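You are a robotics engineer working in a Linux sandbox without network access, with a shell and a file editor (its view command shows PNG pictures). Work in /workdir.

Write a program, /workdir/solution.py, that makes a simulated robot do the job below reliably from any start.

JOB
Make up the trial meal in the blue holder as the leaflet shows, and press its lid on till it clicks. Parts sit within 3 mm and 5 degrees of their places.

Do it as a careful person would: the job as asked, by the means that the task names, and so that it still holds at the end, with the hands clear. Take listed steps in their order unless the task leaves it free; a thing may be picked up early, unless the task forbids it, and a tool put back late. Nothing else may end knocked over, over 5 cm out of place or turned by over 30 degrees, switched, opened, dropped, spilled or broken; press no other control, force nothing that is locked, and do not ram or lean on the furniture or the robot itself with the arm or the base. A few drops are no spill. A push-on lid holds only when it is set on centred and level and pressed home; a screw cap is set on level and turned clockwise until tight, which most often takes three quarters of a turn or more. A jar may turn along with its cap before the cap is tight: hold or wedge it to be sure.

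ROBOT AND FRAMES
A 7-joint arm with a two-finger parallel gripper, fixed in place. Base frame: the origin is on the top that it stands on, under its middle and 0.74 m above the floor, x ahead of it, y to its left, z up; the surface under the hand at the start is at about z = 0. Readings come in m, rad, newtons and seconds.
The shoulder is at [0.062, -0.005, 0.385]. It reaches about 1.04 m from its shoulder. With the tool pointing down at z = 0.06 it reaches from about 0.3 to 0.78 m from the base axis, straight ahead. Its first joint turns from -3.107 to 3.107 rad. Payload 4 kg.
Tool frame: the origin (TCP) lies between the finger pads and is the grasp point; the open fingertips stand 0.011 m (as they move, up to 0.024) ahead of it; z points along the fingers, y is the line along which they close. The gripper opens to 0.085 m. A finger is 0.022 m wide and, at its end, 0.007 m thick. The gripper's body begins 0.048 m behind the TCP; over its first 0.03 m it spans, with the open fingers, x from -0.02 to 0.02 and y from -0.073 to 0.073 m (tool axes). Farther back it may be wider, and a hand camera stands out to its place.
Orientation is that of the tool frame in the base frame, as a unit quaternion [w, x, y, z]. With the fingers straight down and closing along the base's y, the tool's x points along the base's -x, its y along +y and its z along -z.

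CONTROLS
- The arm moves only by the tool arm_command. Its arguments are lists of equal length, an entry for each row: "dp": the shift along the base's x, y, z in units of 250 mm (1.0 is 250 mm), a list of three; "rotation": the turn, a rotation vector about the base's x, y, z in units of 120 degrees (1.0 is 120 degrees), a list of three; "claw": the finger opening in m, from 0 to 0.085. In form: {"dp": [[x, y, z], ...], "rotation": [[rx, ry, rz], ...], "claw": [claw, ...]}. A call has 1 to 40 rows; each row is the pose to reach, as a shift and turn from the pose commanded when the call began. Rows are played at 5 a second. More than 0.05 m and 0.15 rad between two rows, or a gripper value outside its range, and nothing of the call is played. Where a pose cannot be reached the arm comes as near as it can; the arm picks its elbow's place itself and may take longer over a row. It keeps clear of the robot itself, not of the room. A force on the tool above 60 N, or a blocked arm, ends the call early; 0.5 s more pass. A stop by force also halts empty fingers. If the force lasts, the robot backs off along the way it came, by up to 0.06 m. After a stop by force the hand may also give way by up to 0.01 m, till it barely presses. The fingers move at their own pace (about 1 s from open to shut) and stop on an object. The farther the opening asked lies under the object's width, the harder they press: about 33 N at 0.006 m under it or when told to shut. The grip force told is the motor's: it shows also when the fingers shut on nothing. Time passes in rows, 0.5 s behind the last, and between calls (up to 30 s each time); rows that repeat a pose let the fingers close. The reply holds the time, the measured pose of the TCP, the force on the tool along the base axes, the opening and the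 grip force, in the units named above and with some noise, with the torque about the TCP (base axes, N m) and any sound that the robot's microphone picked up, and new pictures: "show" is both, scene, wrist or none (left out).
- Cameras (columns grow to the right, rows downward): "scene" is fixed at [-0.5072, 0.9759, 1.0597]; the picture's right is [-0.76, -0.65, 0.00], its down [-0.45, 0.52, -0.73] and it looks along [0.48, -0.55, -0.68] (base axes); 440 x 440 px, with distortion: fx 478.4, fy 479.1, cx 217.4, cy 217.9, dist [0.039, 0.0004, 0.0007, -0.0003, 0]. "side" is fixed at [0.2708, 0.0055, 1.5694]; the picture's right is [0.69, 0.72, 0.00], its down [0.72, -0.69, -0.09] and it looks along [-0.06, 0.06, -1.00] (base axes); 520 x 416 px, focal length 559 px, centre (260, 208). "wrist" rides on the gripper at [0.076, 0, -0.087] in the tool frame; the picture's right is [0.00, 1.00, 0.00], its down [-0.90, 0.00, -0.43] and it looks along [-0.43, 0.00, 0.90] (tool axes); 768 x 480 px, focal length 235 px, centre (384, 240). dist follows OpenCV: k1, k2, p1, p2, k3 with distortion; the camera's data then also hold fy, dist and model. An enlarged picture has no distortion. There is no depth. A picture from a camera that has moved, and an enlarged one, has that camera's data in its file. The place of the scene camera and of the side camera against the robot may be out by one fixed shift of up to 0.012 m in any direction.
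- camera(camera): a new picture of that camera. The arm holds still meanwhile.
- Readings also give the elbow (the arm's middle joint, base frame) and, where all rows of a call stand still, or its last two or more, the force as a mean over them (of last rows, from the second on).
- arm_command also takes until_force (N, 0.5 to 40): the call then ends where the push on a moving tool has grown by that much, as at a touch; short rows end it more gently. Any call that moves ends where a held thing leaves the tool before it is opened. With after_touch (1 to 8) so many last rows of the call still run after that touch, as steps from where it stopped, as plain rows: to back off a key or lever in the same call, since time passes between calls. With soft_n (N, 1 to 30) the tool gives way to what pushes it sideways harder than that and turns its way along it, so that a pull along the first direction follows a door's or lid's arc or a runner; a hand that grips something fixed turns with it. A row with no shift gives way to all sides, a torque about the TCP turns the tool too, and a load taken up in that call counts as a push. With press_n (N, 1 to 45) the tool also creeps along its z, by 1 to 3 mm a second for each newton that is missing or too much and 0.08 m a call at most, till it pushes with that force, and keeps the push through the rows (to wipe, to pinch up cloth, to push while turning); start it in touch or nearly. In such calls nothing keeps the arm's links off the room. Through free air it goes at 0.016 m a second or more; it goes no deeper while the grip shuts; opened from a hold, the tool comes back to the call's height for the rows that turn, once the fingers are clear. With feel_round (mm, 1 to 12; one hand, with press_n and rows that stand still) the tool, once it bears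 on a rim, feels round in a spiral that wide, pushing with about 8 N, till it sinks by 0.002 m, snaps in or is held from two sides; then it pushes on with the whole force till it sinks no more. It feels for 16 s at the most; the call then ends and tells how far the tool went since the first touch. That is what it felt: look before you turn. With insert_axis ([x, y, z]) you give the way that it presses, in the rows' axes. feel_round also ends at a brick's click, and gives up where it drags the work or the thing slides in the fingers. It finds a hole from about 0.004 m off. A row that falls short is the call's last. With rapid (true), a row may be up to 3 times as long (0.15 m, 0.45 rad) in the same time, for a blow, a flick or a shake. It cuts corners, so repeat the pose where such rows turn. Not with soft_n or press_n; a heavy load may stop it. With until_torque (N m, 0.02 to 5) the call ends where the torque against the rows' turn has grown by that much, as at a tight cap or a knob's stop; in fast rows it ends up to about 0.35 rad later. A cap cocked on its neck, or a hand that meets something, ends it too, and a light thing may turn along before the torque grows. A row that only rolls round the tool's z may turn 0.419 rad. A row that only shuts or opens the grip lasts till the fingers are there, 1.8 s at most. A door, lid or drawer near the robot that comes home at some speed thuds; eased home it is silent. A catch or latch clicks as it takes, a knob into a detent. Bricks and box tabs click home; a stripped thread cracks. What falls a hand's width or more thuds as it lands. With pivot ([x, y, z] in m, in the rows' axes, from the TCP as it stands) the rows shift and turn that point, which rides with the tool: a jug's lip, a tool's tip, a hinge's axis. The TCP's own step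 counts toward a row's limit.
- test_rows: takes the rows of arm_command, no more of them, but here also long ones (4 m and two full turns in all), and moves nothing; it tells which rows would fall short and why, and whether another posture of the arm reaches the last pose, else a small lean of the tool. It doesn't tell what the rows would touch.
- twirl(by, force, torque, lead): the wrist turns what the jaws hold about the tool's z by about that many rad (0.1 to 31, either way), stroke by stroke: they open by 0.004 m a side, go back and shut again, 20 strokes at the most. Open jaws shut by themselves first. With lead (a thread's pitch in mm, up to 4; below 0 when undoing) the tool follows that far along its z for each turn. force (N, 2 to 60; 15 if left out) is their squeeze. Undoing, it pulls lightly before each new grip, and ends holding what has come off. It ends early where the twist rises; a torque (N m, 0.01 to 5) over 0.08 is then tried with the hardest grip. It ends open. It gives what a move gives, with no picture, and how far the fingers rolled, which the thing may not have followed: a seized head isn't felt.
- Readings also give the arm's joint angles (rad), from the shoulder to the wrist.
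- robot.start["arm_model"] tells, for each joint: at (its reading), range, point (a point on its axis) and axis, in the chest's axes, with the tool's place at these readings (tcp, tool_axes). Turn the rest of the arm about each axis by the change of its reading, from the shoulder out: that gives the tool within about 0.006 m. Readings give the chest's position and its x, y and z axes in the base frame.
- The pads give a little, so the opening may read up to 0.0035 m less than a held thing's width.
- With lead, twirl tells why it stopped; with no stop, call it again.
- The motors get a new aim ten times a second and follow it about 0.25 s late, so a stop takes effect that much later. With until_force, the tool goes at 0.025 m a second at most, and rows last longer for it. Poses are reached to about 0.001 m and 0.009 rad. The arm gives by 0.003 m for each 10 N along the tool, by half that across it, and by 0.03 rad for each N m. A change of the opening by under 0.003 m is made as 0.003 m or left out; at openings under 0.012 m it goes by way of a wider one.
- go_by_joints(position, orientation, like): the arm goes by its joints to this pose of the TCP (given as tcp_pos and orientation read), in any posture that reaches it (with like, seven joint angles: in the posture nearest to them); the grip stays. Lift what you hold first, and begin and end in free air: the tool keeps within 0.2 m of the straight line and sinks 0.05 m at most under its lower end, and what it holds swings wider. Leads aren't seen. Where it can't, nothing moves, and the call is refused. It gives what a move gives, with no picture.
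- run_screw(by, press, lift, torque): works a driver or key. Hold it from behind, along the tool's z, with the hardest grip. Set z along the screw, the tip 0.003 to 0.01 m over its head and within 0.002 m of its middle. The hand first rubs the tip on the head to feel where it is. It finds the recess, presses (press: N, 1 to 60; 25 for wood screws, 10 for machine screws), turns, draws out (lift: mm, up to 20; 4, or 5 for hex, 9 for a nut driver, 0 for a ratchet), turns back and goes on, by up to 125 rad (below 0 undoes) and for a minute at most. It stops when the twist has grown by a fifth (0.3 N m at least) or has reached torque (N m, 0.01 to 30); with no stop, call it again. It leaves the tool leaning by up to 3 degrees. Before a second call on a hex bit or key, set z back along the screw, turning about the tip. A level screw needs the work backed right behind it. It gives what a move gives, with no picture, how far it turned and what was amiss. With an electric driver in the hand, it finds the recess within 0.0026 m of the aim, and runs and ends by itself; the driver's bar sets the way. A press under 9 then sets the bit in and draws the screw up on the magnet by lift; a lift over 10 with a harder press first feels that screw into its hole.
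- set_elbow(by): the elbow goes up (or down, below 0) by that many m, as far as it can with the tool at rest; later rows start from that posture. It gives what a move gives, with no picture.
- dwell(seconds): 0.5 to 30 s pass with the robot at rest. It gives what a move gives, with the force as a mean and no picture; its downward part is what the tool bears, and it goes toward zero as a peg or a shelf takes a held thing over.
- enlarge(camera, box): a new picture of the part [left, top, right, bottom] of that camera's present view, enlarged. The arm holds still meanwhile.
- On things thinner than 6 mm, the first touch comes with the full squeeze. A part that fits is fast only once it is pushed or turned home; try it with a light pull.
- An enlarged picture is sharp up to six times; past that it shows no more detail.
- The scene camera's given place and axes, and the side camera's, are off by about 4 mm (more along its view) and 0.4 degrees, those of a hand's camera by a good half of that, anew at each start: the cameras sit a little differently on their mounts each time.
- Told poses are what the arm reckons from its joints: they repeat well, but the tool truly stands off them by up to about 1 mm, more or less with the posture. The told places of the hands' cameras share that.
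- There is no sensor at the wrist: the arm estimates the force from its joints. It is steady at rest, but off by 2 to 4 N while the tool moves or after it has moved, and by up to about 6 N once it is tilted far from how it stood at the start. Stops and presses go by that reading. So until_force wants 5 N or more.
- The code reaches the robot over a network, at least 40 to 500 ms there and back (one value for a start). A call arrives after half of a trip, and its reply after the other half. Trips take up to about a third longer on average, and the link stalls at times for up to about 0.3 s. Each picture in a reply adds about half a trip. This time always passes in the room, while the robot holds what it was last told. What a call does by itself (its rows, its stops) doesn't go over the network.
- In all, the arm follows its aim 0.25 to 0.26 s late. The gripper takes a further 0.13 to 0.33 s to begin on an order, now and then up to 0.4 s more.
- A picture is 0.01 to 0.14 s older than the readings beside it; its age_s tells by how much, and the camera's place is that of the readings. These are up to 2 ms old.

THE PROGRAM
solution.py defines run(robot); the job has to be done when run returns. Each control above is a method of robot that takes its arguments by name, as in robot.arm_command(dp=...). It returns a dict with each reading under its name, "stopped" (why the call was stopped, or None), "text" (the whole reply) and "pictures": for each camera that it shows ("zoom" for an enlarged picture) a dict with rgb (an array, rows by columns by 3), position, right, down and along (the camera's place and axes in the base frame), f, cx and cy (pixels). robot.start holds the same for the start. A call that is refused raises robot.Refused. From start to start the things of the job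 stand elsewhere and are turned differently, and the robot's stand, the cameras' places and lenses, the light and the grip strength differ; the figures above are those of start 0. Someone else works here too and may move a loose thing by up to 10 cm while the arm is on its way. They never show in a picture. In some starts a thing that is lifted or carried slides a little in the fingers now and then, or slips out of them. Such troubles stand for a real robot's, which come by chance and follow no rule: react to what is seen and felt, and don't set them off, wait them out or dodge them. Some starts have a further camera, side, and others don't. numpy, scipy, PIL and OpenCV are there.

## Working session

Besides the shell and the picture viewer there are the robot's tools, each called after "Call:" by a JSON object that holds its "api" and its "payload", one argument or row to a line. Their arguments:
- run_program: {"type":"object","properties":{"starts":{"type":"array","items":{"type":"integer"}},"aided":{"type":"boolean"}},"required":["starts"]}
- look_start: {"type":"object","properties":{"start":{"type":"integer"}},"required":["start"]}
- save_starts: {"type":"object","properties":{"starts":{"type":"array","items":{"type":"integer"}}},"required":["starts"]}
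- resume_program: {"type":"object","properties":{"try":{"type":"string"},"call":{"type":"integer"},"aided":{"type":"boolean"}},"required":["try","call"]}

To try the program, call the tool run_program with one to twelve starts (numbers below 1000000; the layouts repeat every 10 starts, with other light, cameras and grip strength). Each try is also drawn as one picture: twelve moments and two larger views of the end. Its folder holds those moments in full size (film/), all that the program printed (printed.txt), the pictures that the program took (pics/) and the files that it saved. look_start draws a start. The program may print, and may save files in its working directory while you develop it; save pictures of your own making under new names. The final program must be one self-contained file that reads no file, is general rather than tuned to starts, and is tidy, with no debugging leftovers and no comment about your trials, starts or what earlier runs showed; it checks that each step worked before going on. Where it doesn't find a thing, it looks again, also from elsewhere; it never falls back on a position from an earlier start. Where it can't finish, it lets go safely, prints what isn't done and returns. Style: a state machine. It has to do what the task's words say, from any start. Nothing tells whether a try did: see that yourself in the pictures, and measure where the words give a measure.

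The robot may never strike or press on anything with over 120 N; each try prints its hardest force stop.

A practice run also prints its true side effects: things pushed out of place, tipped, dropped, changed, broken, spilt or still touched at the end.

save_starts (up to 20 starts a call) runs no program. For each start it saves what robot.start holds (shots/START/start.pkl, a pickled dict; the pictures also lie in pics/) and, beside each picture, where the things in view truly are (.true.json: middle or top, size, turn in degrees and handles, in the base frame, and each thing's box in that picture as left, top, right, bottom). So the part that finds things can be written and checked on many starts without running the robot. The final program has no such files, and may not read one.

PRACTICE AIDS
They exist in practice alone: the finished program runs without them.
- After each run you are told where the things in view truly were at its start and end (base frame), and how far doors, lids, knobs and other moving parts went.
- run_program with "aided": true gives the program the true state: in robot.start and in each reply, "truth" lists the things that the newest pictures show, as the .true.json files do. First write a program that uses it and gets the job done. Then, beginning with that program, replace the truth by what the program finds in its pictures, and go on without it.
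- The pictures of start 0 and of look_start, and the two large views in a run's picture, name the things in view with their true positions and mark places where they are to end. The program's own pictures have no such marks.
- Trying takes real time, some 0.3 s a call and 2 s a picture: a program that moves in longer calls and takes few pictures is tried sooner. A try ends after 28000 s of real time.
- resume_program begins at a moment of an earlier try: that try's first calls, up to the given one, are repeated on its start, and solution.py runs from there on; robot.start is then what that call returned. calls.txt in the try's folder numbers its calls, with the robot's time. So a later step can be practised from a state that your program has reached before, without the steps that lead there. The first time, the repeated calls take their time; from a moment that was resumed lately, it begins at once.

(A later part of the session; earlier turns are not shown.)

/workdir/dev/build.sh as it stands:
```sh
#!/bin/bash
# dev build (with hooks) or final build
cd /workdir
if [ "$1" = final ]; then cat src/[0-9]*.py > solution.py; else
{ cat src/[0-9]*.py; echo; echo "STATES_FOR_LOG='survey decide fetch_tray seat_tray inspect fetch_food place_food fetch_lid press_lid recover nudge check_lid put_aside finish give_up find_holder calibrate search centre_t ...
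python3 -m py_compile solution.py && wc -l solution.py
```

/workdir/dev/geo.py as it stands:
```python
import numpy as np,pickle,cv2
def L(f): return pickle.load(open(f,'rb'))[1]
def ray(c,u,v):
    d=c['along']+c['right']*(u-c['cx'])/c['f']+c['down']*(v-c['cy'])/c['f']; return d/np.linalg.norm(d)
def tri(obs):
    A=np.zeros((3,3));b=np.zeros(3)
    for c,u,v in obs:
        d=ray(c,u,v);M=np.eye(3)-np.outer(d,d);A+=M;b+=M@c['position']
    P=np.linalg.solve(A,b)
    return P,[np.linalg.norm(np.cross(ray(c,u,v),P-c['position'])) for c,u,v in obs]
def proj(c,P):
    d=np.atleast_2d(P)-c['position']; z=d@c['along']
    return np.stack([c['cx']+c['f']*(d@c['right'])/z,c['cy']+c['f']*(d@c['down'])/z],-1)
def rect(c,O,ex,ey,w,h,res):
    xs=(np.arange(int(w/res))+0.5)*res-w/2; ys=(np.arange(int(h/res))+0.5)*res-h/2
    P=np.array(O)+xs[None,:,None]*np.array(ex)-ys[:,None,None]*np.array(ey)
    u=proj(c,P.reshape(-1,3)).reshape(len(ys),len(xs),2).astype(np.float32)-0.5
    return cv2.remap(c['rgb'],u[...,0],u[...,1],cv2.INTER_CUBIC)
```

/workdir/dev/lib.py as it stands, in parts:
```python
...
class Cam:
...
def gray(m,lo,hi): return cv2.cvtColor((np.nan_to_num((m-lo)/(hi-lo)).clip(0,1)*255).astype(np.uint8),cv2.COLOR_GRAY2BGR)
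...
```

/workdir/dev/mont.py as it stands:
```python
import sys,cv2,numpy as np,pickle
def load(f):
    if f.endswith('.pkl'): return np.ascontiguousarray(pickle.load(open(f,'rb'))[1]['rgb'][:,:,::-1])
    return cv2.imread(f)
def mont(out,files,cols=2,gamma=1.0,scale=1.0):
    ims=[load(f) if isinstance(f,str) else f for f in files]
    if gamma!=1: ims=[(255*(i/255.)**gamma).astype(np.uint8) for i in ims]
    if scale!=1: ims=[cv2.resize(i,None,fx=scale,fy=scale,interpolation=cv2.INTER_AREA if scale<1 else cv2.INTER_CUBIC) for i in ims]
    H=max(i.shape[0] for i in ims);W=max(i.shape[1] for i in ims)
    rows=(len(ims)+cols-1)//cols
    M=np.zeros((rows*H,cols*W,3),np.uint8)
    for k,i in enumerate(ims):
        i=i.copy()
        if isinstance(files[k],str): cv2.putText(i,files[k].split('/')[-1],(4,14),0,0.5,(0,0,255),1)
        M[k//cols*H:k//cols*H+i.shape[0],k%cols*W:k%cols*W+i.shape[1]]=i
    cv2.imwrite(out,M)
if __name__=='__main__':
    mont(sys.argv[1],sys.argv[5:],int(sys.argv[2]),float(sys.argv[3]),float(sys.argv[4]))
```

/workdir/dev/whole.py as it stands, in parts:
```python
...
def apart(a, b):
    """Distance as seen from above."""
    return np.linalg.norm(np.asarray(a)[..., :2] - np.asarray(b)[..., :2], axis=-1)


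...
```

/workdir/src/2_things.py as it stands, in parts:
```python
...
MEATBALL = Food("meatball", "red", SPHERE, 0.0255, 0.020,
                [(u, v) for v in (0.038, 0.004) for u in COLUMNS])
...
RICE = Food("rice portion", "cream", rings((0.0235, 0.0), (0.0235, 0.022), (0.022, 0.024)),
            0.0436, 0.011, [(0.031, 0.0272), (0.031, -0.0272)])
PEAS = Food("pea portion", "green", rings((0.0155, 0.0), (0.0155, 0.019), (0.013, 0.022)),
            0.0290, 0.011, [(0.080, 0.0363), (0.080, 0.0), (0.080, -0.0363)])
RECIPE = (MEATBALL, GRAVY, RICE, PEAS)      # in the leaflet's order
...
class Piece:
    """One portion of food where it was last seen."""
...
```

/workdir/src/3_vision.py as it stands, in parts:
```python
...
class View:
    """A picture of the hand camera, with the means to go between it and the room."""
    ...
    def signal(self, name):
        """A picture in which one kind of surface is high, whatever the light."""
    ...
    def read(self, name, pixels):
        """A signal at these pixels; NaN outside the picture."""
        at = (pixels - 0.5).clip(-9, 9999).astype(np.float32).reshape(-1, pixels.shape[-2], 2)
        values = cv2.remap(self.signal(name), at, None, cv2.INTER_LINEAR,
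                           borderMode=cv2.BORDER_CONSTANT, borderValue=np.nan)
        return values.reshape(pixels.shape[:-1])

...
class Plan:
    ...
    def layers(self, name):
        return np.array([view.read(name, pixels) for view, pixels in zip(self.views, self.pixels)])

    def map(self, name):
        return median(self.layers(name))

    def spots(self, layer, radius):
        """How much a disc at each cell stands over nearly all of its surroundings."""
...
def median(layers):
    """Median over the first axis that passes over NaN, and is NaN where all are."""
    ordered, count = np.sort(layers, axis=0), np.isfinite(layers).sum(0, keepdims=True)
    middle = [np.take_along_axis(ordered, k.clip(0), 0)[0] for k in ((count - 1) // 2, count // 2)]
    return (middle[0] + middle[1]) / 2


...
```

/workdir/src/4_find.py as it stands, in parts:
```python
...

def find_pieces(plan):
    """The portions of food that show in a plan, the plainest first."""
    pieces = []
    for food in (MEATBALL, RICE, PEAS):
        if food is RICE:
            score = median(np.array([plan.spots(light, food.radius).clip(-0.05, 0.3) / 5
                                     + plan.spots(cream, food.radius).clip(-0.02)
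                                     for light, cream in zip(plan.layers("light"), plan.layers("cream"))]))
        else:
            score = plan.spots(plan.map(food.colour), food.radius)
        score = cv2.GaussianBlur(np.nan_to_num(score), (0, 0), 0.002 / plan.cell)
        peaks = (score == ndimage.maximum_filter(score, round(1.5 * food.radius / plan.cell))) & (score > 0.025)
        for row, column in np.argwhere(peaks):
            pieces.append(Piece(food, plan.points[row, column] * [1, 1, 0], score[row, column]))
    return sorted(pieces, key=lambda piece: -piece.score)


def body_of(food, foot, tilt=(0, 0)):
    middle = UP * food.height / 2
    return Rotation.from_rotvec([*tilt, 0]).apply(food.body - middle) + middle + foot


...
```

```bash
cd /workdir; head -75 runs/013_start30/log.txt | cut -c1-230
```

```text
   0.0 STATE survey 
   1.2   #1 arm 3  [0.3743, 0.2506, 0.3438] w 0.0852 0.0 F [0.0, 0.0, 0.0] q [0.43, 0.3, -0.31, 1.72, 0.1, 1.13, 2.37]   
   3.2   #2 arm 7  [0.3736, 0.2505, 0.4203] w 0.0852 0.0 F [-0.4, 1.1, -0.1] q [0.42, 0.24, -0.33, 1.54, 0.08, 1.37, 2.39]   
   7.8   #3 arm 20  [0.2596, 0.3457, 0.5166] w 0.0852 0.1 F [0.9, 1.3, -0.3] q [0.76, 0.02, -0.28, 1.52, 0.0, 1.34, 0.0]   
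   7.8   #4 PIC p0004_survey
  10.6   #5 arm 10  [0.4218, 0.169, 0.5157] w 0.0852 0.1 F [-1.6, 0.9, -0.5] q [0.44, 0.01, 0.01, 1.53, -0.0, 1.34, 0.0]   
  10.6   #6 PIC p0006_survey
  13.4   #7 arm 10  [0.4528, -0.0695, 0.5159] w 0.0852 0.1 F [-0.9, 1.0, -0.4] q [0.11, 0.0, 0.3, 1.54, -0.0, 1.34, 0.01]   
  13.4   #8 PIC p0008_survey
  16.4   #9 arm 10  [0.3423, -0.2826, 0.5163] w 0.0852 0.0 F [-0.4, 0.1, 0.3] q [-0.21, 0.0, 0.59, 1.54, -0.01, 1.35, 0.02]   
  16.4   #10 PIC p0010_survey
  19.2   #11 arm 10  [0.129, -0.3927, 0.516] w 0.0852 0.1 F [-0.3, 2.0, -0.3] q [-0.52, -0.02, 0.88, 1.55, 0.01, 1.34, -0.0]   
  19.2   #12 PIC p0012_survey
  22.2   #13 arm 11  [-0.134, -0.3348, 0.5233] w 0.0852 0.1 F [-0.4, -0.4, -0.2] q [-0.96, 0.14, 1.34, 1.44, -0.16, 1.53, 0.2]   
  22.2   #14 PIC p0014_survey
  25.0   #15 arm 10  [0.0919, -0.3682, 0.5366] w 0.0852 0.0 F [-1.0, 1.2, 0.1] q [-0.7, 0.26, 1.11, 1.26, -0.22, 1.81, 0.27]   
  25.0   #16 PIC p0016_survey
  28.2   #17 arm 12  [0.3626, -0.2119, 0.537] w 0.0852 0.1 F [-0.2, 1.5, -0.6] q [-0.07, 0.2, 0.72, 1.26, -0.12, 1.78, 0.15]   
  28.2   #18 PIC p0018_survey
  31.4   #19 arm 12  [0.4168, 0.0961, 0.5371] w 0.0852 0.0 F [0.0, 0.5, 0.9] q [0.53, 0.18, 0.35, 1.25, -0.06, 1.78, 0.07]   
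  31.4   #20 PIC p0020_survey
  34.2   #21 arm 10  [0.2978, 0.2841, 0.5372] w 0.0852 0.1 F [-0.3, 1.8, 0.7] q [0.9, 0.18, 0.04, 1.24, -0.01, 1.78, 0.01]   
  34.2   #22 PIC p0022_survey
  37.6   #23 arm 9  [0.1253, 0.3737, 0.5292] w 0.0852 0.1 F [-1.5, 0.9, -2.0] q [1.03, 0.15, -0.45, 1.32, 0.07, 1.64, -0.07]   
  37.6   #24 PIC p0024_survey
  43.4   #25 arm 15  [0.2398, 0.1975, 0.1997] w 0.0852 0.1 F [-1.7, 2.5, 0.8] q [0.57, 0.32, -0.31, 2.36, 0.2, 0.49, 1.28]   
  43.4   #26 PIC p0026_survey
  49.1   #27 arm 24  [0.2396, 0.1971, 0.2001] w 0.0852 0.1 F [-0.4, 1.0, 0.8] q [1.17, 0.3, 0.43, 2.38, -0.26, 0.5, -0.94]   
  50.5   #28 arm 4  [0.2398, 0.1968, 0.1993] w 0.0852 0.1 F [-1.2, 0.9, -0.3] q [1.22, 0.31, 0.49, 2.38, -0.31, 0.51, -1.14]   
  50.5   #29 PIC p0029_survey
  54.5   #30 arm 16  [0.2399, 0.1975, 0.1999] w 0.0852 0.0 F [-1.7, 2.1, 0.2] q [0.89, 0.29, 0.07, 2.37, -0.03, 0.48, 0.03]   
  54.5   #31 PIC p0031_survey
  54.5  holder [0.2405 0.199  0.     4.7144] err [ 0.0006  0.0015 -0.0012 -0.0045  0.0039  0.0007] leaflet [0.481  0.1881 0.     4.852 ] tray [0.2    0.413  0.     0.0277] lid [ 0.2997 -0.0196  0.      6.2852] mats [(array([0.1816
  54.5     gravy pellet [ 0.3162 -0.1408  0.    ] 0.148 err [ 3.2 -2.8] z 0.01 tilt 0 yaw 14.0
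  54.5     rice portion [ 0.0588 -0.2013  0.    ] 0.146 err [ 1.8 -1.3] z 0.0 tilt 0 yaw -4.0
  54.5     meatball [0.4176 0.4194 0.    ] 0.127 err [-0.4 -3.6] z 0.0 tilt 0 yaw 11.0
  54.5     meatball [0.355  0.4393 0.    ] 0.124 err [ 1.  -2.7] z 0.0 tilt 0 yaw -57.0
  54.5     meatball [0.5073 0.5396 0.    ] 0.124 err [-1.7 -3.4] z 0.0 tilt 0 yaw -48.0
  54.5     meatball [0.015  0.4486 0.    ] 0.123 err [ 4.  -4.4] z 0.0 tilt 0 yaw 4.0
  54.5     pea portion [ 0.2238 -0.201   0.    ] 0.122 err [ 1.8 -3. ] z 0.01 tilt 0 yaw 121.0
  54.5     pea portion [ 0.1741 -0.3161  0.    ] 0.115 err [ 1.1 -3.1] z 0.0 tilt 0 yaw 148.0
  54.5     pea portion [ 0.4564 -0.243   0.    ] 0.109 err [ 1.4 -1. ] z 0.0 tilt 0 yaw -39.0
  54.5     gravy pellet [ 0.4737 -0.1355  0.    ] 0.107 err [1.7 0.5] z 0.0 tilt 0 yaw -159.0
  54.5     gravy pellet [ 0.4338 -0.1906  0.    ] 0.105 err [ 3.8 -1.6] z 0.0 tilt 0 yaw 180.0
  54.5     meatball [0.1272 0.6163 0.    ] 0.093 err [ 0.2 -2.7] z 0.01 tilt 0 yaw 115.0
  54.5     meatball [0.1046 0.6762 0.    ] 0.089 err [-1.4 -1.8] z 0.01 tilt 0 yaw 57.0
  54.5     rice portion [ 0.344  -0.2708  0.    ] 0.064 err [ 3.  -2.8] z -0.004 tilt 23 yaw -29.0
  54.5     rice portion [0.6734 0.0249 0.    ] 0.051 err [332.4 292.9] z -0.004 tilt 23 yaw -29.0
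  54.5     rice portion [ 0.2238 -0.1985  0.    ] 0.051 err [-117.2   69.5] z -0.004 tilt 23 yaw -29.0
  54.5     rice portion [ 0.1716 -0.3161  0.    ] 0.045 err [ 114.6 -116.1] z 0.0 tilt 0 yaw -4.0
  54.5     rice portion [0.015  0.4486 0.    ] 0.044 err [-42.  648.6] z 0.0 tilt 0 yaw -4.0
  54.5     rice portion [0.2227 0.339  0.    ] 0.041 err [165.7 539. ] z 0.0 tilt 0 yaw -4.0
  54.5     rice portion [0.5073 0.5421 0.    ] 0.04 err [166.3 810.1] z -0.004 tilt 23 yaw -29.0
  54.5     rice portion [0.355  0.4418 0.    ] 0.038 err [298.  641.8] z 0.0 tilt 0 yaw -4.0
  54.5     rice portion [-0.0788 -0.1416  0.    ] 0.038 err [-135.8   58.4] z 0.0 tilt 0 yaw -4.0
  54.5     rice portion [0.4176 0.4219 0.    ] 0.037 err [ 76.6 689.9] z -0.004 tilt 23 yaw -29.0
  54.5     rice portion [0.1482 0.1113 0.    ] 0.037 err [ 91.2 311.3] z 0.0 tilt 0 yaw -4.0
  54.5     rice portion [ 0.4564 -0.2405  0.    ] 0.037 err [115.4  27.5] z -0.004 tilt 23 yaw -29.0
  54.5     rice portion [ 0.3137 -0.1358  0.    ] 0.035 err [-27.3 132.2] z -0.004 tilt 23 yaw -29.0
  54.5  cpu 8.7
  54.5 STATE fetch_tray 
  61.6   #32 arm 9  [0.1994, 0.3473, 0.1757] w 0.0852 0.1 F [-0.8, 0.4, -0.4] q [1.03, 0.48, -0.15, 2.15, 0.06, 0.42, 0.35]   
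  61.6   #33 PIC p0033_fetch_tray
  63.9   #34 arm 7  [0.2019, 0.4281, 0.0908] w 0.028 0.0 F [-1.9, 1.5, 0.1] q [1.25, 0.86, -0.04, 1.69, 0.12, 0.73, 0.21]   
  66.9   #35 arm 12 {'until_force': 7} [0.2019, 0.4286, 0.0324] w 0.028 0.0 F [0.2, 3.8, 0.1] q [1.25, 0.98, -0.04, 1.68, 0.13, 0.61, 0.2]   
  68.9   #36 arm 3  [0.2019, 0.4286, 0.0324] w 0.004 24.3 F [0.2, 3.8, 0.1] q [1.25, 0.98, -0.04, 1.68, 0.13, 0.61, 0.2]   
  68.9  cpu 0.1
  68.9 STATE seat_tray 
  68.9   #37 PIC p0037_seat_tray
  70.9   #38 arm 6  [0.2019, 0.429, 0.0825] w 0.004 24.0 F [-2.1, 3.0, -1.8] q [1.25, 0.88, -0.05, 1.69, 0.13, 0.71, 0.2]   
  74.7   #39 arm 16  [0.2463, 0.1962, 0.0758] w 0.004 24.1 F [0.9, 3.0, -0.2] q [0.69, 0.74, -0.02, 2.34, -0.45, 0.18, -0.25]   
  74.7   #40 PIC p0040_seat_tray
  77.3   #41 arm 8 {'until_force': 6} [0.2465, 0.1965, 0.0406] w 0.004 24.2 F [1.1, 2.1, 1.2] q [0.64, 0.86, -0.08, 2.33, -0.46, 0.06, -0.23] stopped in row 8: the force on the tool changed by as much as was asked; the commanded p
  78.9   #42 arm 3  [0.2465, 0.1965, 0.0405] w 0.02 0.1 F [1.3, 1.8, 0.3] q [0.64, 0.86, -0.08, 2.33, -0.46, 0.06, -0.23]   
  80.7   #43 arm 6  [0.2467, 0.1964, 0.094] w 0.02 0.2 F [1.3, 1.0, 0.0] q [0.72, 0.68, 0.02, 2.34, -0.44, 0.25, -0.27]   
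```

```bash
cd /workdir; python3 - <<'E'
s=open('src/4_find.py').read()
a=s.index('def find_pieces'); b=s.index('def body_of')
s=s[:a]+'''def find_pieces(plan):
    """The portions of food that show in a plan, the plainest first."""
    pieces = []
    for food in (MEATBALL, PEAS, RICE):
        if food is RICE:
            score = median(np.array([plan.spots(light, food.radius).clip(-0.25, 0.3) / 5
                                     + plan.spots(cream, food.radius).clip(-0.02)
                                     for light, cream in zip(plan.layers("light"), plan.layers("cream"))]))
        else:
            score = plan.spots(plan.map(food.colour), food.radius)
        score = cv2.GaussianBlur(np.nan_to_num(score), (0, 0), 0.002 / plan.cell)
        peaks = (score == ndimage.maximum_filter(score, round(1.5 * food.radius / plan.cell))) & (score > 0.03)
        for row, column in np.argwhere(peaks):
            foot = plan.points[row, column] * [1, 1, 0]
            if all(apart(foot, piece.foot) > 0.02 for piece in pieces):
                pieces.append(Piece(food, foot, score[row, column]))
    return sorted(pieces, key=lambda piece: -piece.score)


'''+s[b:]
open('src/4_find.py','w').write(s)
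E
dev/build.sh
```

```text
1338 solution.py
```

Call:
{"api": "run_program", "payload": {
  "starts": [30,31],
  "aided": true
}}

```text
start 30: the program ran to its end; ended at 523 s after 330 calls; force stops 0; side effects: none; picture: runs/014_start30/film.png
truly, at the start (base frame, m): four-part tray middle [0.199, 0.423, 0.019], turned 1.0 degrees; frozen meatball middle [0.106, 0.678, 0.025], turned 57.0 degrees; frozen meatball middle [0.127, 0.619, 0.025], turned 115.0 degrees; frozen meatball middle [0.354, 0.442, 0.015], turned -57.0 degrees; frozen meatball middle [0.418, 0.423, 0.015], turned 11.0 degrees; frozen meatball middle [0.011, 0.453, 0.015], turned 4.0 degrees; frozen meatball middle [0.509, 0.543, 0.015], turned -48.0 degrees; gravy pellet middle [0.472, -0.136, 0.01], turned -159.0 degrees; gravy pellet middle [0.43, -0.189, 0.01], turned 180.0 degrees; gravy pellet middle [0.313, -0.138, 0.02], turned 14.0 degrees; rice portion middle [0.341, -0.268, 0.02], turned -29.0 degrees; rice portion middle [0.057, -0.2, 0.012], turned -4.0 degrees; pea portion middle [0.173, -0.313, 0.011], turned 148.0 degrees; pea portion middle [0.455, -0.242, 0.011], turned -39.0 degrees; pea portion middle [0.222, -0.198, 0.021], turned 121.0 degrees; clear lid middle [0.3, -0.02, 0.013], turned 0.0 degrees
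truly, at the end (base frame, m): four-part tray middle [0.241, 0.199, 0.027], turned -90.0 degrees; frozen meatball middle [0.247, 0.216, 0.027], turned 26.0 degrees; frozen meatball middle [0.245, 0.283, 0.027], turned 117.0 degrees; frozen meatball middle [0.279, 0.282, 0.027], turned -66.0 degrees; frozen meatball middle [0.28, 0.249, 0.027], turned 51.0 degrees; frozen meatball middle [0.28, 0.216, 0.027], turned -39.0 degrees; frozen meatball middle [0.245, 0.248, 0.027], turned -47.0 degrees; gravy pellet middle [0.206, 0.248, 0.022], turned -174.0 degrees; gravy pellet middle [0.206, 0.216, 0.022], turned -95.0 degrees; gravy pellet middle [0.205, 0.28, 0.022], turned 105.0 degrees; rice portion middle [0.341, -0.268, 0.02], turned -29.0 degrees; rice portion middle [0.27, 0.167, 0.024], turned 70.0 degrees; pea portion middle [0.207, 0.12, 0.023], turned -93.0 degrees; pea portion middle [0.244, 0.12, 0.023], turned 23.0 degrees; pea portion middle [0.279, 0.121, 0.023], turned -151.0 degrees; clear lid middle [0.241, 0.199, 0.052], turned 90.0 degrees

start 31: the program ran to its end; ended at 640 s after 388 calls; force stops 0; side effects: none; picture: runs/014_start31/film.png
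truly, at the start (base frame, m): four-part tray middle [0.499, 0.113, 0.019], turned 131.0 degrees; frozen meatball middle [0.518, 0.391, 0.015], turned 164.0 degrees; frozen meatball middle [0.632, 0.415, 0.015], turned -58.0 degrees; frozen meatball middle [0.436, -0.095, 0.015], turned 149.0 degrees; frozen meatball middle [0.345, 0.327, 0.015], turned -50.0 degrees; frozen meatball middle [0.655, 0.18, 0.025], turned -169.0 degrees; frozen meatball middle [0.738, 0.276, 0.015], turned 110.0 degrees; gravy pellet middle [0.222, -0.364, 0.01], turned -102.0 degrees; gravy pellet middle [-0.03, -0.325, 0.02], turned 156.0 degrees; gravy pellet middle [0.078, -0.385, 0.02], turned -144.0 degrees; rice portion middle [0.088, -0.509, 0.012], turned -91.0 degrees; rice portion middle [0.014, -0.243, 0.022], turned -68.0 degrees; pea portion middle [0.162, -0.474, 0.011], turned -19.0 degrees; pea portion middle [-0.121, -0.205, 0.011], turned -177.0 degrees; pea portion middle [-0.096, -0.3, 0.011], turned -17.0 degrees; clear lid middle [0.162, -0.205, 0.013], turned -45.0 degrees
truly, at the end (base frame, m): four-part tray middle [0.311, -0.027, 0.027], turned -135.0 degrees; frozen meatball middle [0.374, 0.028, 0.027], turned -176.0 degrees; frozen meatball middle [0.325, -0.019, 0.027], turned -163.0 degrees; frozen meatball middle [0.397, 0.005, 0.027], turned 166.0 degrees; frozen meatball middle [0.349, -0.042, 0.027], turned -143.0 degrees; frozen meatball middle [0.372, -0.021, 0.027], turned 139.0 degrees; frozen meatball middle [0.347, 0.001, 0.027], turned 170.0 degrees; gravy pellet middle [0.345, 0.057, 0.021], turned -12.0 degrees; gravy pellet middle [0.298, 0.009, 0.021], turned -130.0 degrees; gravy pellet middle [0.321, 0.032, 0.021], turned -84.0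 degrees; rice portion middle [0.267, -0.026, 0.035], turned -127.0 degrees; rice portion middle [0.309, -0.069, 0.024], turned 4.0 degrees; pea portion middle [0.28, -0.111, 0.023], turned 22.0 degrees; pea portion middle [0.256, -0.084, 0.023], turned -58.0 degrees; pea portion middle [0.232, -0.059, 0.023], turned 103.0 degrees; clear lid middle [0.312, -0.027, 0.061], turned 44.0 degrees
```

```bash
cd /workdir; ls runs/014_start31 | grep -v '^p0'; cat runs/014_start31/printed.txt | head; grep -v '^ *[0-9.]*   #' runs/014_start31/log.txt | grep -v cpu | cut -c1-420 | tail -48; grep -E "until_force|arm 3 " runs/014_start30/log.txt | cut -c1-130 | sed -n 5,60p
```

```text
calls.txt
film
film.png
log.txt
pics
printed.txt
solution.py
 334.7  inside [('grav', [-2.6, 0.3], 0.84), ('meat', [-0.7, 0.7], 0.69), ('meat', [-1.3, 1.9], 0.68), ('meat', [1.3, 0.7], 0.67), ('meat', [-0.2, 0.2], 0.5), ('meat', [1.9, 2.0], 0.79), ('meat', [0.3, 0.9], 0.68)]
 334.7 STATE fetch_food ('gravy pellet', array([ 0.0776, -0.3847,  0.    ]))
 352.8  piece [ 0.0772 -0.3858  0.01  ] [0. 0.] err [ 0.2 -0.8] z 0.01 tilt 0 yaw -144.0
 352.8 STATE place_food ('gravy pellet', array([ 0.0772, -0.3858,  0.01  ]))
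 370.8 STATE inspect ('gravy pellet', array([ 0.0772, -0.3858,  0.01  ]))
 373.4  tray [ 0.3134 -0.0283  0.008   3.9214] err [ 1.4 -0.3] z 0.008 tilt 0 yaw -135.0
 373.4  inside [('grav', [-0.9, 0.0], 0.82), ('meat', [-1.3, 0.6], 0.65), ('grav', [-2.6, -0.2], 0.77), ('meat', [-1.5, 2.0], 0.67), ('meat', [1.3, 0.7], 0.67), ('meat', [0.1, -0.4], 0.56), ('meat', [0.4, 0.9], 0.77), ('meat', [1.9, 1.9], 0.76)]
 373.4 STATE fetch_food ('gravy pellet', array([-0.0282, -0.3241,  0.    ]))
 386.2  piece [-0.0305 -0.3264  0.01  ] [0. 0.] err [-0.5 -1.4] z 0.01 tilt 1 yaw 156.0
 386.2 STATE place_food ('gravy pellet', array([-0.0305, -0.3264,  0.01  ]))
 404.2 STATE inspect ('gravy pellet', array([-0.0305, -0.3264,  0.01  ]))
 407.1  tray [ 0.3133 -0.0283  0.008   3.9213] err [ 1.3 -0.3] z 0.008 tilt 0 yaw -135.0
 407.1  inside [('grav', [-1.0, -0.0], 0.62), ('meat', [-1.1, 0.9], 0.62), ('grav', [-2.4, -0.1], 0.85), ('meat', [-1.5, 2.1], 0.7), ('meat', [0.1, -0.1], 0.58), ('grav', [-1.4, 0.1], 0.8), ('meat', [0.9, 0.8], 0.62), ('meat', [0.4, 0.7], 0.7), ('meat', [1.9, 1.9], 0.76), ('rice', [-58.7, -11.8], 0.14)]
 407.1 STATE fetch_food ('rice portion', array([ 0.0129, -0.2412,  0.    ]))
 420.1  piece [ 0.0135 -0.2434  0.0094] [ 0.14 -0.02] err [-0.5 -0.4] z 0.01 tilt 0 yaw -68.0
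 420.1 STATE place_food ('rice portion', array([ 0.0135, -0.2434,  0.0094]))
 442.8 STATE fetch_food ('rice portion', array([-0.0566, -0.3663,  0.    ]))
 457.6  piece [-0.0563 -0.3675  0.    ] [0. 0.] err [-1.3 -1.5] z 0.0 tilt 0 yaw -74.0
 457.6 STATE place_food ('rice portion', array([-0.0563, -0.3675,  0.    ]))
 470.4 STATE inspect ('rice portion', array([-0.0563, -0.3675,  0.    ]))
 473.2  tray [ 0.3135 -0.0283  0.008   3.9218] err [ 1.5 -0.3] z 0.008 tilt 0 yaw -135.0
 473.2  inside [('rice', [-1.8, 1.2], 0.49), ('grav', [-1.3, 0.1], 0.7), ('grav', [-2.5, -0.1], 0.8), ('meat', [-1.2, 0.9], 0.65), ('meat', [-1.3, 1.9], 0.62), ('grav', [-1.2, -0.0], 0.83), ('meat', [0.2, -0.2], 0.66), ('meat', [1.5, 0.5], 0.66), ('meat', [0.4, 0.9], 0.76), ('meat', [2.0, 1.8], 0.72), ('rice', [-53.4, -11.2], 0.17)]
 473.2 STATE fetch_food ('rice portion', array([ 0.0859, -0.5102,  0.    ]))
 486.6  piece [ 0.0881 -0.5104  0.    ] [0. 0.] err [-0.9 -1.4] z 0.0 tilt 0 yaw -91.0
 486.6 STATE place_food ('rice portion', array([ 0.0881, -0.5104,  0.    ]))
 502.6 STATE inspect ('rice portion', array([ 0.0881, -0.5104,  0.    ]))
 505.4  tray [ 0.3123 -0.0271  0.008   3.9221] err [ 1.3 -0.1] z 0.008 tilt 0 yaw -135.0
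 505.4  inside [('rice', [-1.6, 1.4], 0.49), ('rice', [-0.8, -6.9], 0.44), ('grav', [-1.4, 0.0], 0.72), ('grav', [-2.3, -0.2], 0.79), ('meat', [-0.5, 0.9], 0.68), ('meat', [-1.3, 1.7], 0.62), ('meat', [0.0, -0.3], 0.61), ('grav', [-1.3, -0.0], 0.84), ('meat', [0.9, 0.7], 0.53), ('meat', [0.3, 0.8], 0.72), ('meat', [2.0, 1.8], 0.76)]
 505.4 STATE fetch_food ('pea portion', array([ 0.162 , -0.4735,  0.    ]))
 518.2  piece [ 0.1616 -0.476   0.    ] [0. 0.] err [-0.4 -1. ] z 0.0 tilt 0 yaw -19.0
 518.2 STATE place_food ('pea portion', array([ 0.1616, -0.476 ,  0.    ]))
 529.9 STATE inspect ('pea portion', array([ 0.1616, -0.476 ,  0.    ]))
 532.9  tray [ 0.312  -0.0272  0.008   3.922 ] err [ 1.  -0.2] z 0.008 tilt 0 yaw -135.0
 532.9  inside [('rice', [-1.5, 1.4], 0.54), ('rice', [1.5, -7.7], 0.39), ('grav', [-1.2, 0.1], 0.66), ('grav', [-2.4, -0.1], 0.76), ('meat', [-1.1, 0.9], 0.62), ('meat', [-1.4, 2.1], 0.62), ('pea ', [2.6, 1.8], 0.75), ('grav', [-1.3, 0.2], 0.76), ('meat', [0.2, -0.1], 0.53), ('meat', [1.1, 0.6], 0.63), ('meat', [0.1, 0.9], 0.83), ('meat', [2.0, 1.9], 0.79)]
 532.9 STATE fetch_food ('pea portion', array([-0.1178, -0.2087,  0.    ]))
 547.0  piece [-0.1223 -0.2054  0.    ] [0. 0.] err [-1.3 -0.4] z 0.0 tilt 0 yaw -177.0
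 547.0 STATE place_food ('pea portion', array([-0.1223, -0.2054,  0.    ]))
 565.2 STATE inspect ('pea portion', array([-0.1223, -0.2054,  0.    ]))
 568.3  tray [ 0.3121 -0.0269  0.008   3.9219] err [1.1 0.1] z 0.008 tilt 0 yaw -135.0
 568.3  inside [('rice', [-1.5, 1.4], 0.51), ('rice', [0.8, -7.9], 0.42), ('grav', [-1.0, -0.0], 0.58), ('meat', [-1.2, 1.0], 0.54), ('grav', [-2.4, 0.2], 0.79), ('meat', [-1.4, 2.1], 0.63), ('grav', [-1.3, 0.1], 0.78), ('meat', [-0.4, -0.4], 0.56), ('pea ', [2.6, 1.9], 0.72), ('pea ', [0.5, 1.7], 0.78), ('meat', [1.2, 0.7], 0.57), ('meat', [0.2, 1.0], 0.75), ('meat', [1.9, 1.9], 0.77)]
 568.3 STATE fetch_food ('pea portion', array([-0.0917, -0.3025,  0.    ]))
 586.9  piece [-0.0973 -0.3014  0.    ] [0. 0.] err [-1.3 -1.4] z 0.0 tilt 0 yaw -17.0
 586.9 STATE place_food ('pea portion', array([-0.0973, -0.3014,  0.    ]))
 599.9 STATE inspect ('pea portion', array([-0.0973, -0.3014,  0.    ]))
 602.9  tray [ 0.3121 -0.0273  0.008   3.9224] err [ 1.1 -0.3] z 0.008 tilt 0 yaw -135.0
 602.9  inside [('rice', [-1.7, 1.4], 0.51), ('rice', [-1.0, -7.6], 0.52), ('grav', [-1.4, 0.1], 0.69), ('meat', [-1.0, 0.9], 0.67), ('grav', [-2.6, 0.1], 0.79), ('meat', [-1.1, 1.9], 0.64), ('grav', [-1.4, 0.2], 0.78), ('meat', [0.1, -0.2], 0.57), ('pea ', [2.5, 1.7], 0.73), ('pea ', [-0.1, 2.4], 0.82), ('meat', [1.1, 0.7], 0.7), ('pea ', [0.3, 1.6], 0.77), ('meat', [0.1, 1.0], 0.74), ('meat', [1.8, 2.0], 0.79)]
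 602.9 STATE fetch_lid 
 619.8 STATE press_lid 
  83.2   #44 arm 3  [0.2464, 0.1956, 0.0407] w 0.02 0.1 F [-1.2, 1.7, 0.3] q [0.64, 0.86, -0.09, 2.34, -0.46, 0.06, -0.23]   
  96.5   #53 arm 7 {'until_force': 6} [0.3552, 0.441, 0.0336] w 0.046 0.0 F [0.5, 1.8, 0.1] q [1.01, 1.02, 0.04, 1.54, -0.06, 0.58
  98.3   #54 arm 3  [0.3551, 0.4409, 0.0336] w 0.03 13.1 F [0.5, 1.7, 0.2] q [1.01, 1.02, 0.05, 1.54, -0.06, 0.58, -0.14]   
 106.4   #61 arm 4 {'until_force': 6} [0.2799, 0.2821, 0.0724] w 0.03 12.4 F [0.9, 0.2, 0.4] q [0.91, 0.76, 0.01, 2.16, -0.06, 0.2
 108.8   #63 arm 3  [0.2799, 0.282, 0.0726] w 0.0356 0.0 F [0.9, 0.2, 0.6] q [0.91, 0.76, 0.01, 2.16, -0.06, 0.22, -0.06]   
 122.7   #72 arm 7 {'until_force': 6} [0.4177, 0.4217, 0.0329] w 0.0464 0.0 F [-0.6, 1.1, 0.0] q [0.97, 1.05, 0.18, 1.45, -0.27, 0
 124.5   #73 arm 3  [0.4179, 0.4227, 0.0331] w 0.0296 12.4 F [-0.4, 0.4, -0.2] q [0.97, 1.05, 0.18, 1.45, -0.27, 0.66, -0.4]   
 131.0   #78 arm 4 {'until_force': 6} [0.2802, 0.2493, 0.0731] w 0.0296 12.1 F [-0.6, 0.3, 1.3] q [0.85, 0.75, 0.01, 2.25, -0.06, 
 133.6   #80 arm 3  [0.28, 0.2492, 0.0729] w 0.0356 0.1 F [-0.6, 0.4, 1.5] q [0.85, 0.75, 0.01, 2.25, -0.06, 0.15, 0.01]   
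 150.6   #91 arm 7 {'until_force': 6} [0.0116, 0.4514, 0.0333] w 0.0464 0.0 F [-1.2, 2.8, 0.5] q [1.65, 0.94, -0.04, 1.83, 0.08, 0
 152.9   #92 arm 3  [0.0126, 0.451, 0.0332] w 0.0304 15.9 F [-0.8, 1.2, 1.0] q [1.64, 0.94, -0.04, 1.83, 0.08, 0.38, -0.17]   
 162.2   #99 arm 4 {'until_force': 6} [0.2796, 0.2156, 0.0725] w 0.0304 16.2 F [-1.4, 1.3, 0.9] q [0.77, 0.74, 0.0, 2.32, 0.01, 0.
 164.6   #101 arm 3  [0.2797, 0.2156, 0.0727] w 0.0352 0.0 F [-1.3, 1.3, 1.1] q [0.77, 0.74, 0.0, 2.32, 0.01, 0.08, 0.0]   
 178.8   #110 arm 7 {'until_force': 6} [0.1286, 0.6181, 0.0434] w 0.046 0.1 F [-0.5, 2.3, 1.9] q [1.45, 1.15, -0.02, 1.13, 0.03, 0
 180.9   #111 arm 3  [0.1285, 0.6181, 0.0435] w 0.0296 13.4 F [-0.5, 2.2, 2.0] q [1.45, 1.15, -0.02, 1.13, 0.03, 0.87, -0.17]   
 188.4   #116 arm 5 {'until_force': 6} [0.2449, 0.2828, 0.0691] w 0.0296 13.0 F [-1.6, 1.8, 1.1] q [0.95, 0.76, -0.06, 2.23, 0.28,
 190.8   #118 arm 3  [0.245, 0.283, 0.0691] w 0.0352 0.2 F [-1.6, 2.1, 1.0] q [0.95, 0.76, -0.06, 2.23, 0.28, 0.16, 0.31]   
 212.7   #132 arm 7 {'until_force': 6} [0.5092, 0.5422, 0.0337] w 0.0464 0.1 F [-0.3, 2.2, 1.5] q [0.85, 1.39, -0.11, 0.56, 0.12, 
 215.0   #133 arm 3  [0.5093, 0.5421, 0.0337] w 0.0292 11.3 F [0.7, 2.6, -0.3] q [0.85, 1.39, -0.11, 0.56, 0.12, 1.19, 0.13]   
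 222.3   #138 arm 5 {'until_force': 6} [0.2449, 0.2489, 0.069] w 0.0292 11.4 F [-1.3, 1.7, 0.7] q [0.91, 0.75, -0.02, 2.31, 0.18, 
 224.9   #140 arm 3  [0.245, 0.2489, 0.0691] w 0.0352 0.3 F [-1.3, 1.4, -0.4] q [0.91, 0.75, -0.02, 2.31, 0.18, 0.08, -0.06]   
 242.0   #151 arm 7 {'until_force': 6} [0.1069, 0.6761, 0.0425] w 0.0464 0.0 F [-0.4, 4.3, 2.6] q [1.47, 1.29, -0.08, 0.79, 0.08, 
 243.8   #152 arm 3  [0.1069, 0.6762, 0.0427] w 0.0308 15.6 F [-0.4, 4.2, 2.7] q [1.47, 1.29, -0.08, 0.79, 0.08, 1.07, -0.22]   
 251.9   #157 arm 5 {'until_force': 6} [0.2454, 0.2144, 0.0687] w 0.0308 16.0 F [-1.7, 1.2, 0.5] q [0.85, 0.75, -0.0, 2.4, 0.11, -
 254.3   #159 arm 3  [0.2457, 0.2148, 0.0686] w 0.0352 0.0 F [-1.0, 1.3, 1.1] q [0.85, 0.75, -0.0, 2.4, 0.11, -0.01, -0.17]   
 272.6   #172 arm 5 {'until_force': 6} [0.312, -0.1382, 0.0419] w 0.046 0.1 F [0.0, 0.6, 0.8] q [-0.52, 0.84, -0.04, 2.38, -0.35, 
 274.6   #173 arm 3  [0.3121, -0.1382, 0.042] w 0.0272 5.4 F [-0.1, 0.7, 1.0] q [-0.52, 0.84, -0.04, 2.38, -0.35, -0.09, 0.33]   
 282.5   #178 arm 4 {'until_force': 6} [0.206, 0.2818, 0.0721] w 0.0272 5.4 F [0.0, 0.3, 0.5] q [1.12, 0.74, 0.04, 2.3, -0.22, 0.1
 289.9   #185 arm 3  [0.2056, 0.2812, 0.0718] w 0.0348 0.1 F [-1.2, 1.1, 0.2] q [1.12, 0.74, 0.04, 2.3, -0.21, 0.1, 0.16]   
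 306.7   #194 arm 5 {'until_force': 6} [0.4803, -0.1322, 0.0291] w 0.0456 0.0 F [0.2, 1.2, 1.3] q [0.03, 1.1, 0.27, 1.5, 0.02, 0.9
 308.5   #195 arm 3  [0.4803, -0.1322, 0.0292] w 0.0272 5.7 F [0.3, 1.2, 1.5] q [0.03, 1.1, 0.27, 1.5, 0.02, 0.9, 0.64]   
 316.6   #200 arm 5 {'until_force': 6} [0.2158, 0.2506, 0.0624] w 0.0272 4.8 F [-0.9, 3.0, -0.1] q [0.84, 0.89, 0.07, 2.01, -0.43,
 324.0   #207 arm 3  [0.2149, 0.2509, 0.0643] w 0.0348 0.2 F [0.9, 1.4, 0.9] q [0.83, 0.89, 0.06, 2.02, -0.43, 0.67, -0.12]   
 342.6   #218 arm 5 {'until_force': 6} [0.4309, -0.1904, 0.0313] w 0.046 0.0 F [-2.1, 0.1, 0.2] q [-0.32, 0.94, 0.23, 1.89, -0.46,
 344.6   #219 arm 3  [0.431, -0.1904, 0.0318] w 0.0272 5.6 F [-2.6, 1.5, 0.7] q [-0.32, 0.93, 0.23, 1.89, -0.46, 0.44, 0.37]   
 352.7   #224 arm 4 {'until_force': 6} [0.2063, 0.2173, 0.0715] w 0.0272 5.3 F [0.8, 0.8, 0.6] q [1.0, 0.74, 0.03, 2.4, -0.22, 0.0
 355.3   #226 arm 3  [0.2063, 0.2174, 0.0718] w 0.0348 0.2 F [0.8, 0.8, 0.7] q [1.0, 0.74, 0.03, 2.4, -0.22, 0.07, 0.29]   
 372.3   #235 arm 5 {'until_force': 6} [0.0564, -0.2055, 0.0326] w 0.0628 0.0 F [-1.1, 1.5, 1.8] q [-1.37, 0.93, 0.29, 2.37, -0.99
 374.1   #236 arm 3  [0.0564, -0.2055, 0.0331] w 0.0456 4.0 F [-1.3, 1.3, 2.9] q [-1.37, 0.93, 0.29, 2.37, -0.99, 0.28, 1.02]   
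 383.2   #241 arm 7 {'until_force': 6} [0.2762, 0.1663, 0.0568] w 0.0456 3.9 F [0.4, 0.6, -0.4] q [0.53, 0.83, 0.12, 2.25, -0.79, 
 385.8   #243 arm 3  [0.2762, 0.1663, 0.057] w 0.052 0.1 F [0.3, 0.5, 0.1] q [0.53, 0.83, 0.12, 2.25, -0.79, 0.39, 0.07]   
 400.8   #252 arm 5 {'until_force': 6} [0.2231, -0.2008, 0.044] w 0.0472 0.1 F [-1.5, 0.9, 0.2] q [-0.76, 0.85, 0.21, 2.34, -1.05,
 403.0   #253 arm 3  [0.2231, -0.2008, 0.0443] w 0.0308 5.5 F [-1.5, 0.9, 3.3] q [-0.76, 0.85, 0.21, 2.34, -1.05, 0.21, 0.92]   
 410.5   #258 arm 4 {'until_force': 6} [0.2827, 0.1222, 0.0732] w 0.0308 5.6 F [-0.8, 2.5, 1.2] q [0.62, 0.75, 0.16, 2.37, -0.58, 
 413.1   #260 arm 3  [0.2828, 0.1223, 0.0734] w 0.036 0.1 F [-1.3, 2.2, 0.3] q [0.64, 0.75, 0.18, 2.36, -0.58, 0.22, 0.6]   
 428.9   #269 arm 5 {'until_force': 6} [0.4592, -0.2446, 0.0337] w 0.0472 0.1 F [-0.2, 2.8, 0.1] q [-0.4, 1.04, 0.25, 1.54, -0.3, 
 431.4   #270 arm 3  [0.4593, -0.2446, 0.0338] w 0.0312 6.5 F [-0.2, 2.9, 0.2] q [-0.4, 1.04, 0.25, 1.54, -0.3, 0.81, 0.26]   
 441.5   #277 arm 5 {'until_force': 6} [0.2483, 0.1226, 0.0712] w 0.0312 6.2 F [0.7, 2.9, 1.7] q [0.57, 0.76, 0.02, 2.39, -0.12, 0
 443.9   #279 arm 3  [0.2483, 0.1227, 0.071] w 0.0364 0.1 F [0.0, 3.3, 1.9] q [0.59, 0.77, 0.03, 2.38, -0.12, 0.21, 0.08]   
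 464.4   #293 arm 5 {'until_force': 6} [0.1746, -0.3208, 0.0317] w 0.0476 0.0 F [-2.3, 1.4, 0.7] q [-0.94, 1.02, 0.47, 1.86, -0.59
 466.5   #294 arm 3  [0.1743, -0.3211, 0.0327] w 0.0312 6.7 F [-2.3, 1.3, 1.1] q [-0.94, 1.02, 0.47, 1.86, -0.59, 0.78, 0.48]   
 479.6   #303 arm 5 {'until_force': 6} [0.213, 0.1276, 0.0682] w 0.0312 7.1 F [1.5, 2.7, 1.1] q [0.8, 0.82, 0.11, 2.33, -0.15, 0.3
 482.0   #305 arm 3  [0.2132, 0.1276, 0.0685] w 0.0364 0.0 F [1.5, 2.7, 1.3] q [0.8, 0.82, 0.11, 2.33, -0.15, 0.35, 0.22]   
 501.2   #314 arm 12 {'until_force': 7} [0.3032, -0.0202, 0.036] w 0.0464 0.1 F [0.8, 1.2, 1.0] q [-0.04, 0.87, 0.04, 2.38, -0.47,
 502.9   #315 arm 3  [0.3031, -0.0202, 0.0363] w 0.022 28.0 F [0.1, 1.6, 0.7] q [-0.04, 0.87, 0.04, 2.38, -0.47, 0.04, 0.55]   
 516.1   #325 arm 5 {'until_force': 6} [0.2416, 0.2026, 0.0764] w 0.022 27.8 F [-1.9, 1.8, 2.0] q [1.02, 0.74, 0.13, 2.33, -0.01, 
```

```bash
cd /workdir; cat >> dev/lib.py <<'E'
def loadp(f,error=None):
    d=pickle.load(open(f,'rb')); p=dict(d['pic']); p['rgb']=cv2.imread(f[:-4]+'.png')[...,::-1]
    c=Cam(d['shift'],d['error'] if error is None else error); c.white=d['white']; d['view']=View(p,c); d['file']=f; return d
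def metas(pattern):
    for f in sorted(glob.glob(pattern)):
        d=pickle.load(open(f,'rb')); d['file']=f; yield d
def near(T,name,p):
    T=[t for t in T if name in t['name']]
    return min(T,key=lambda t:apart(t['centre'],p)) if T else None
FOODS={f.name:f for f in RECIPE}
E
cat > dev/t5.py <<'E'
from lib import *
ims=[]
for m in metas('runs/014_*/p*_f*od.pkl'):
    if m['food']=='rice portion' and len(ims)<30:
        d=loadp(m['file']); v=d['view']
        g=v.signal('line'); hp=np.abs(cv2.GaussianBlur(g,(0,0),1)-cv2.GaussianBlur(g,(0,0),3))
        ims+= [v.rgb[...,::-1].astype(np.uint8),gray(v.signal('cream'),-0.03,0.09),gray(cv2.GaussianBlur(hp,(0,0),2),0,0.03)]
mont('v/a.png',ims,6,1,0.34)
E
python3 dev/t5.py
```

```text
(no output)
```

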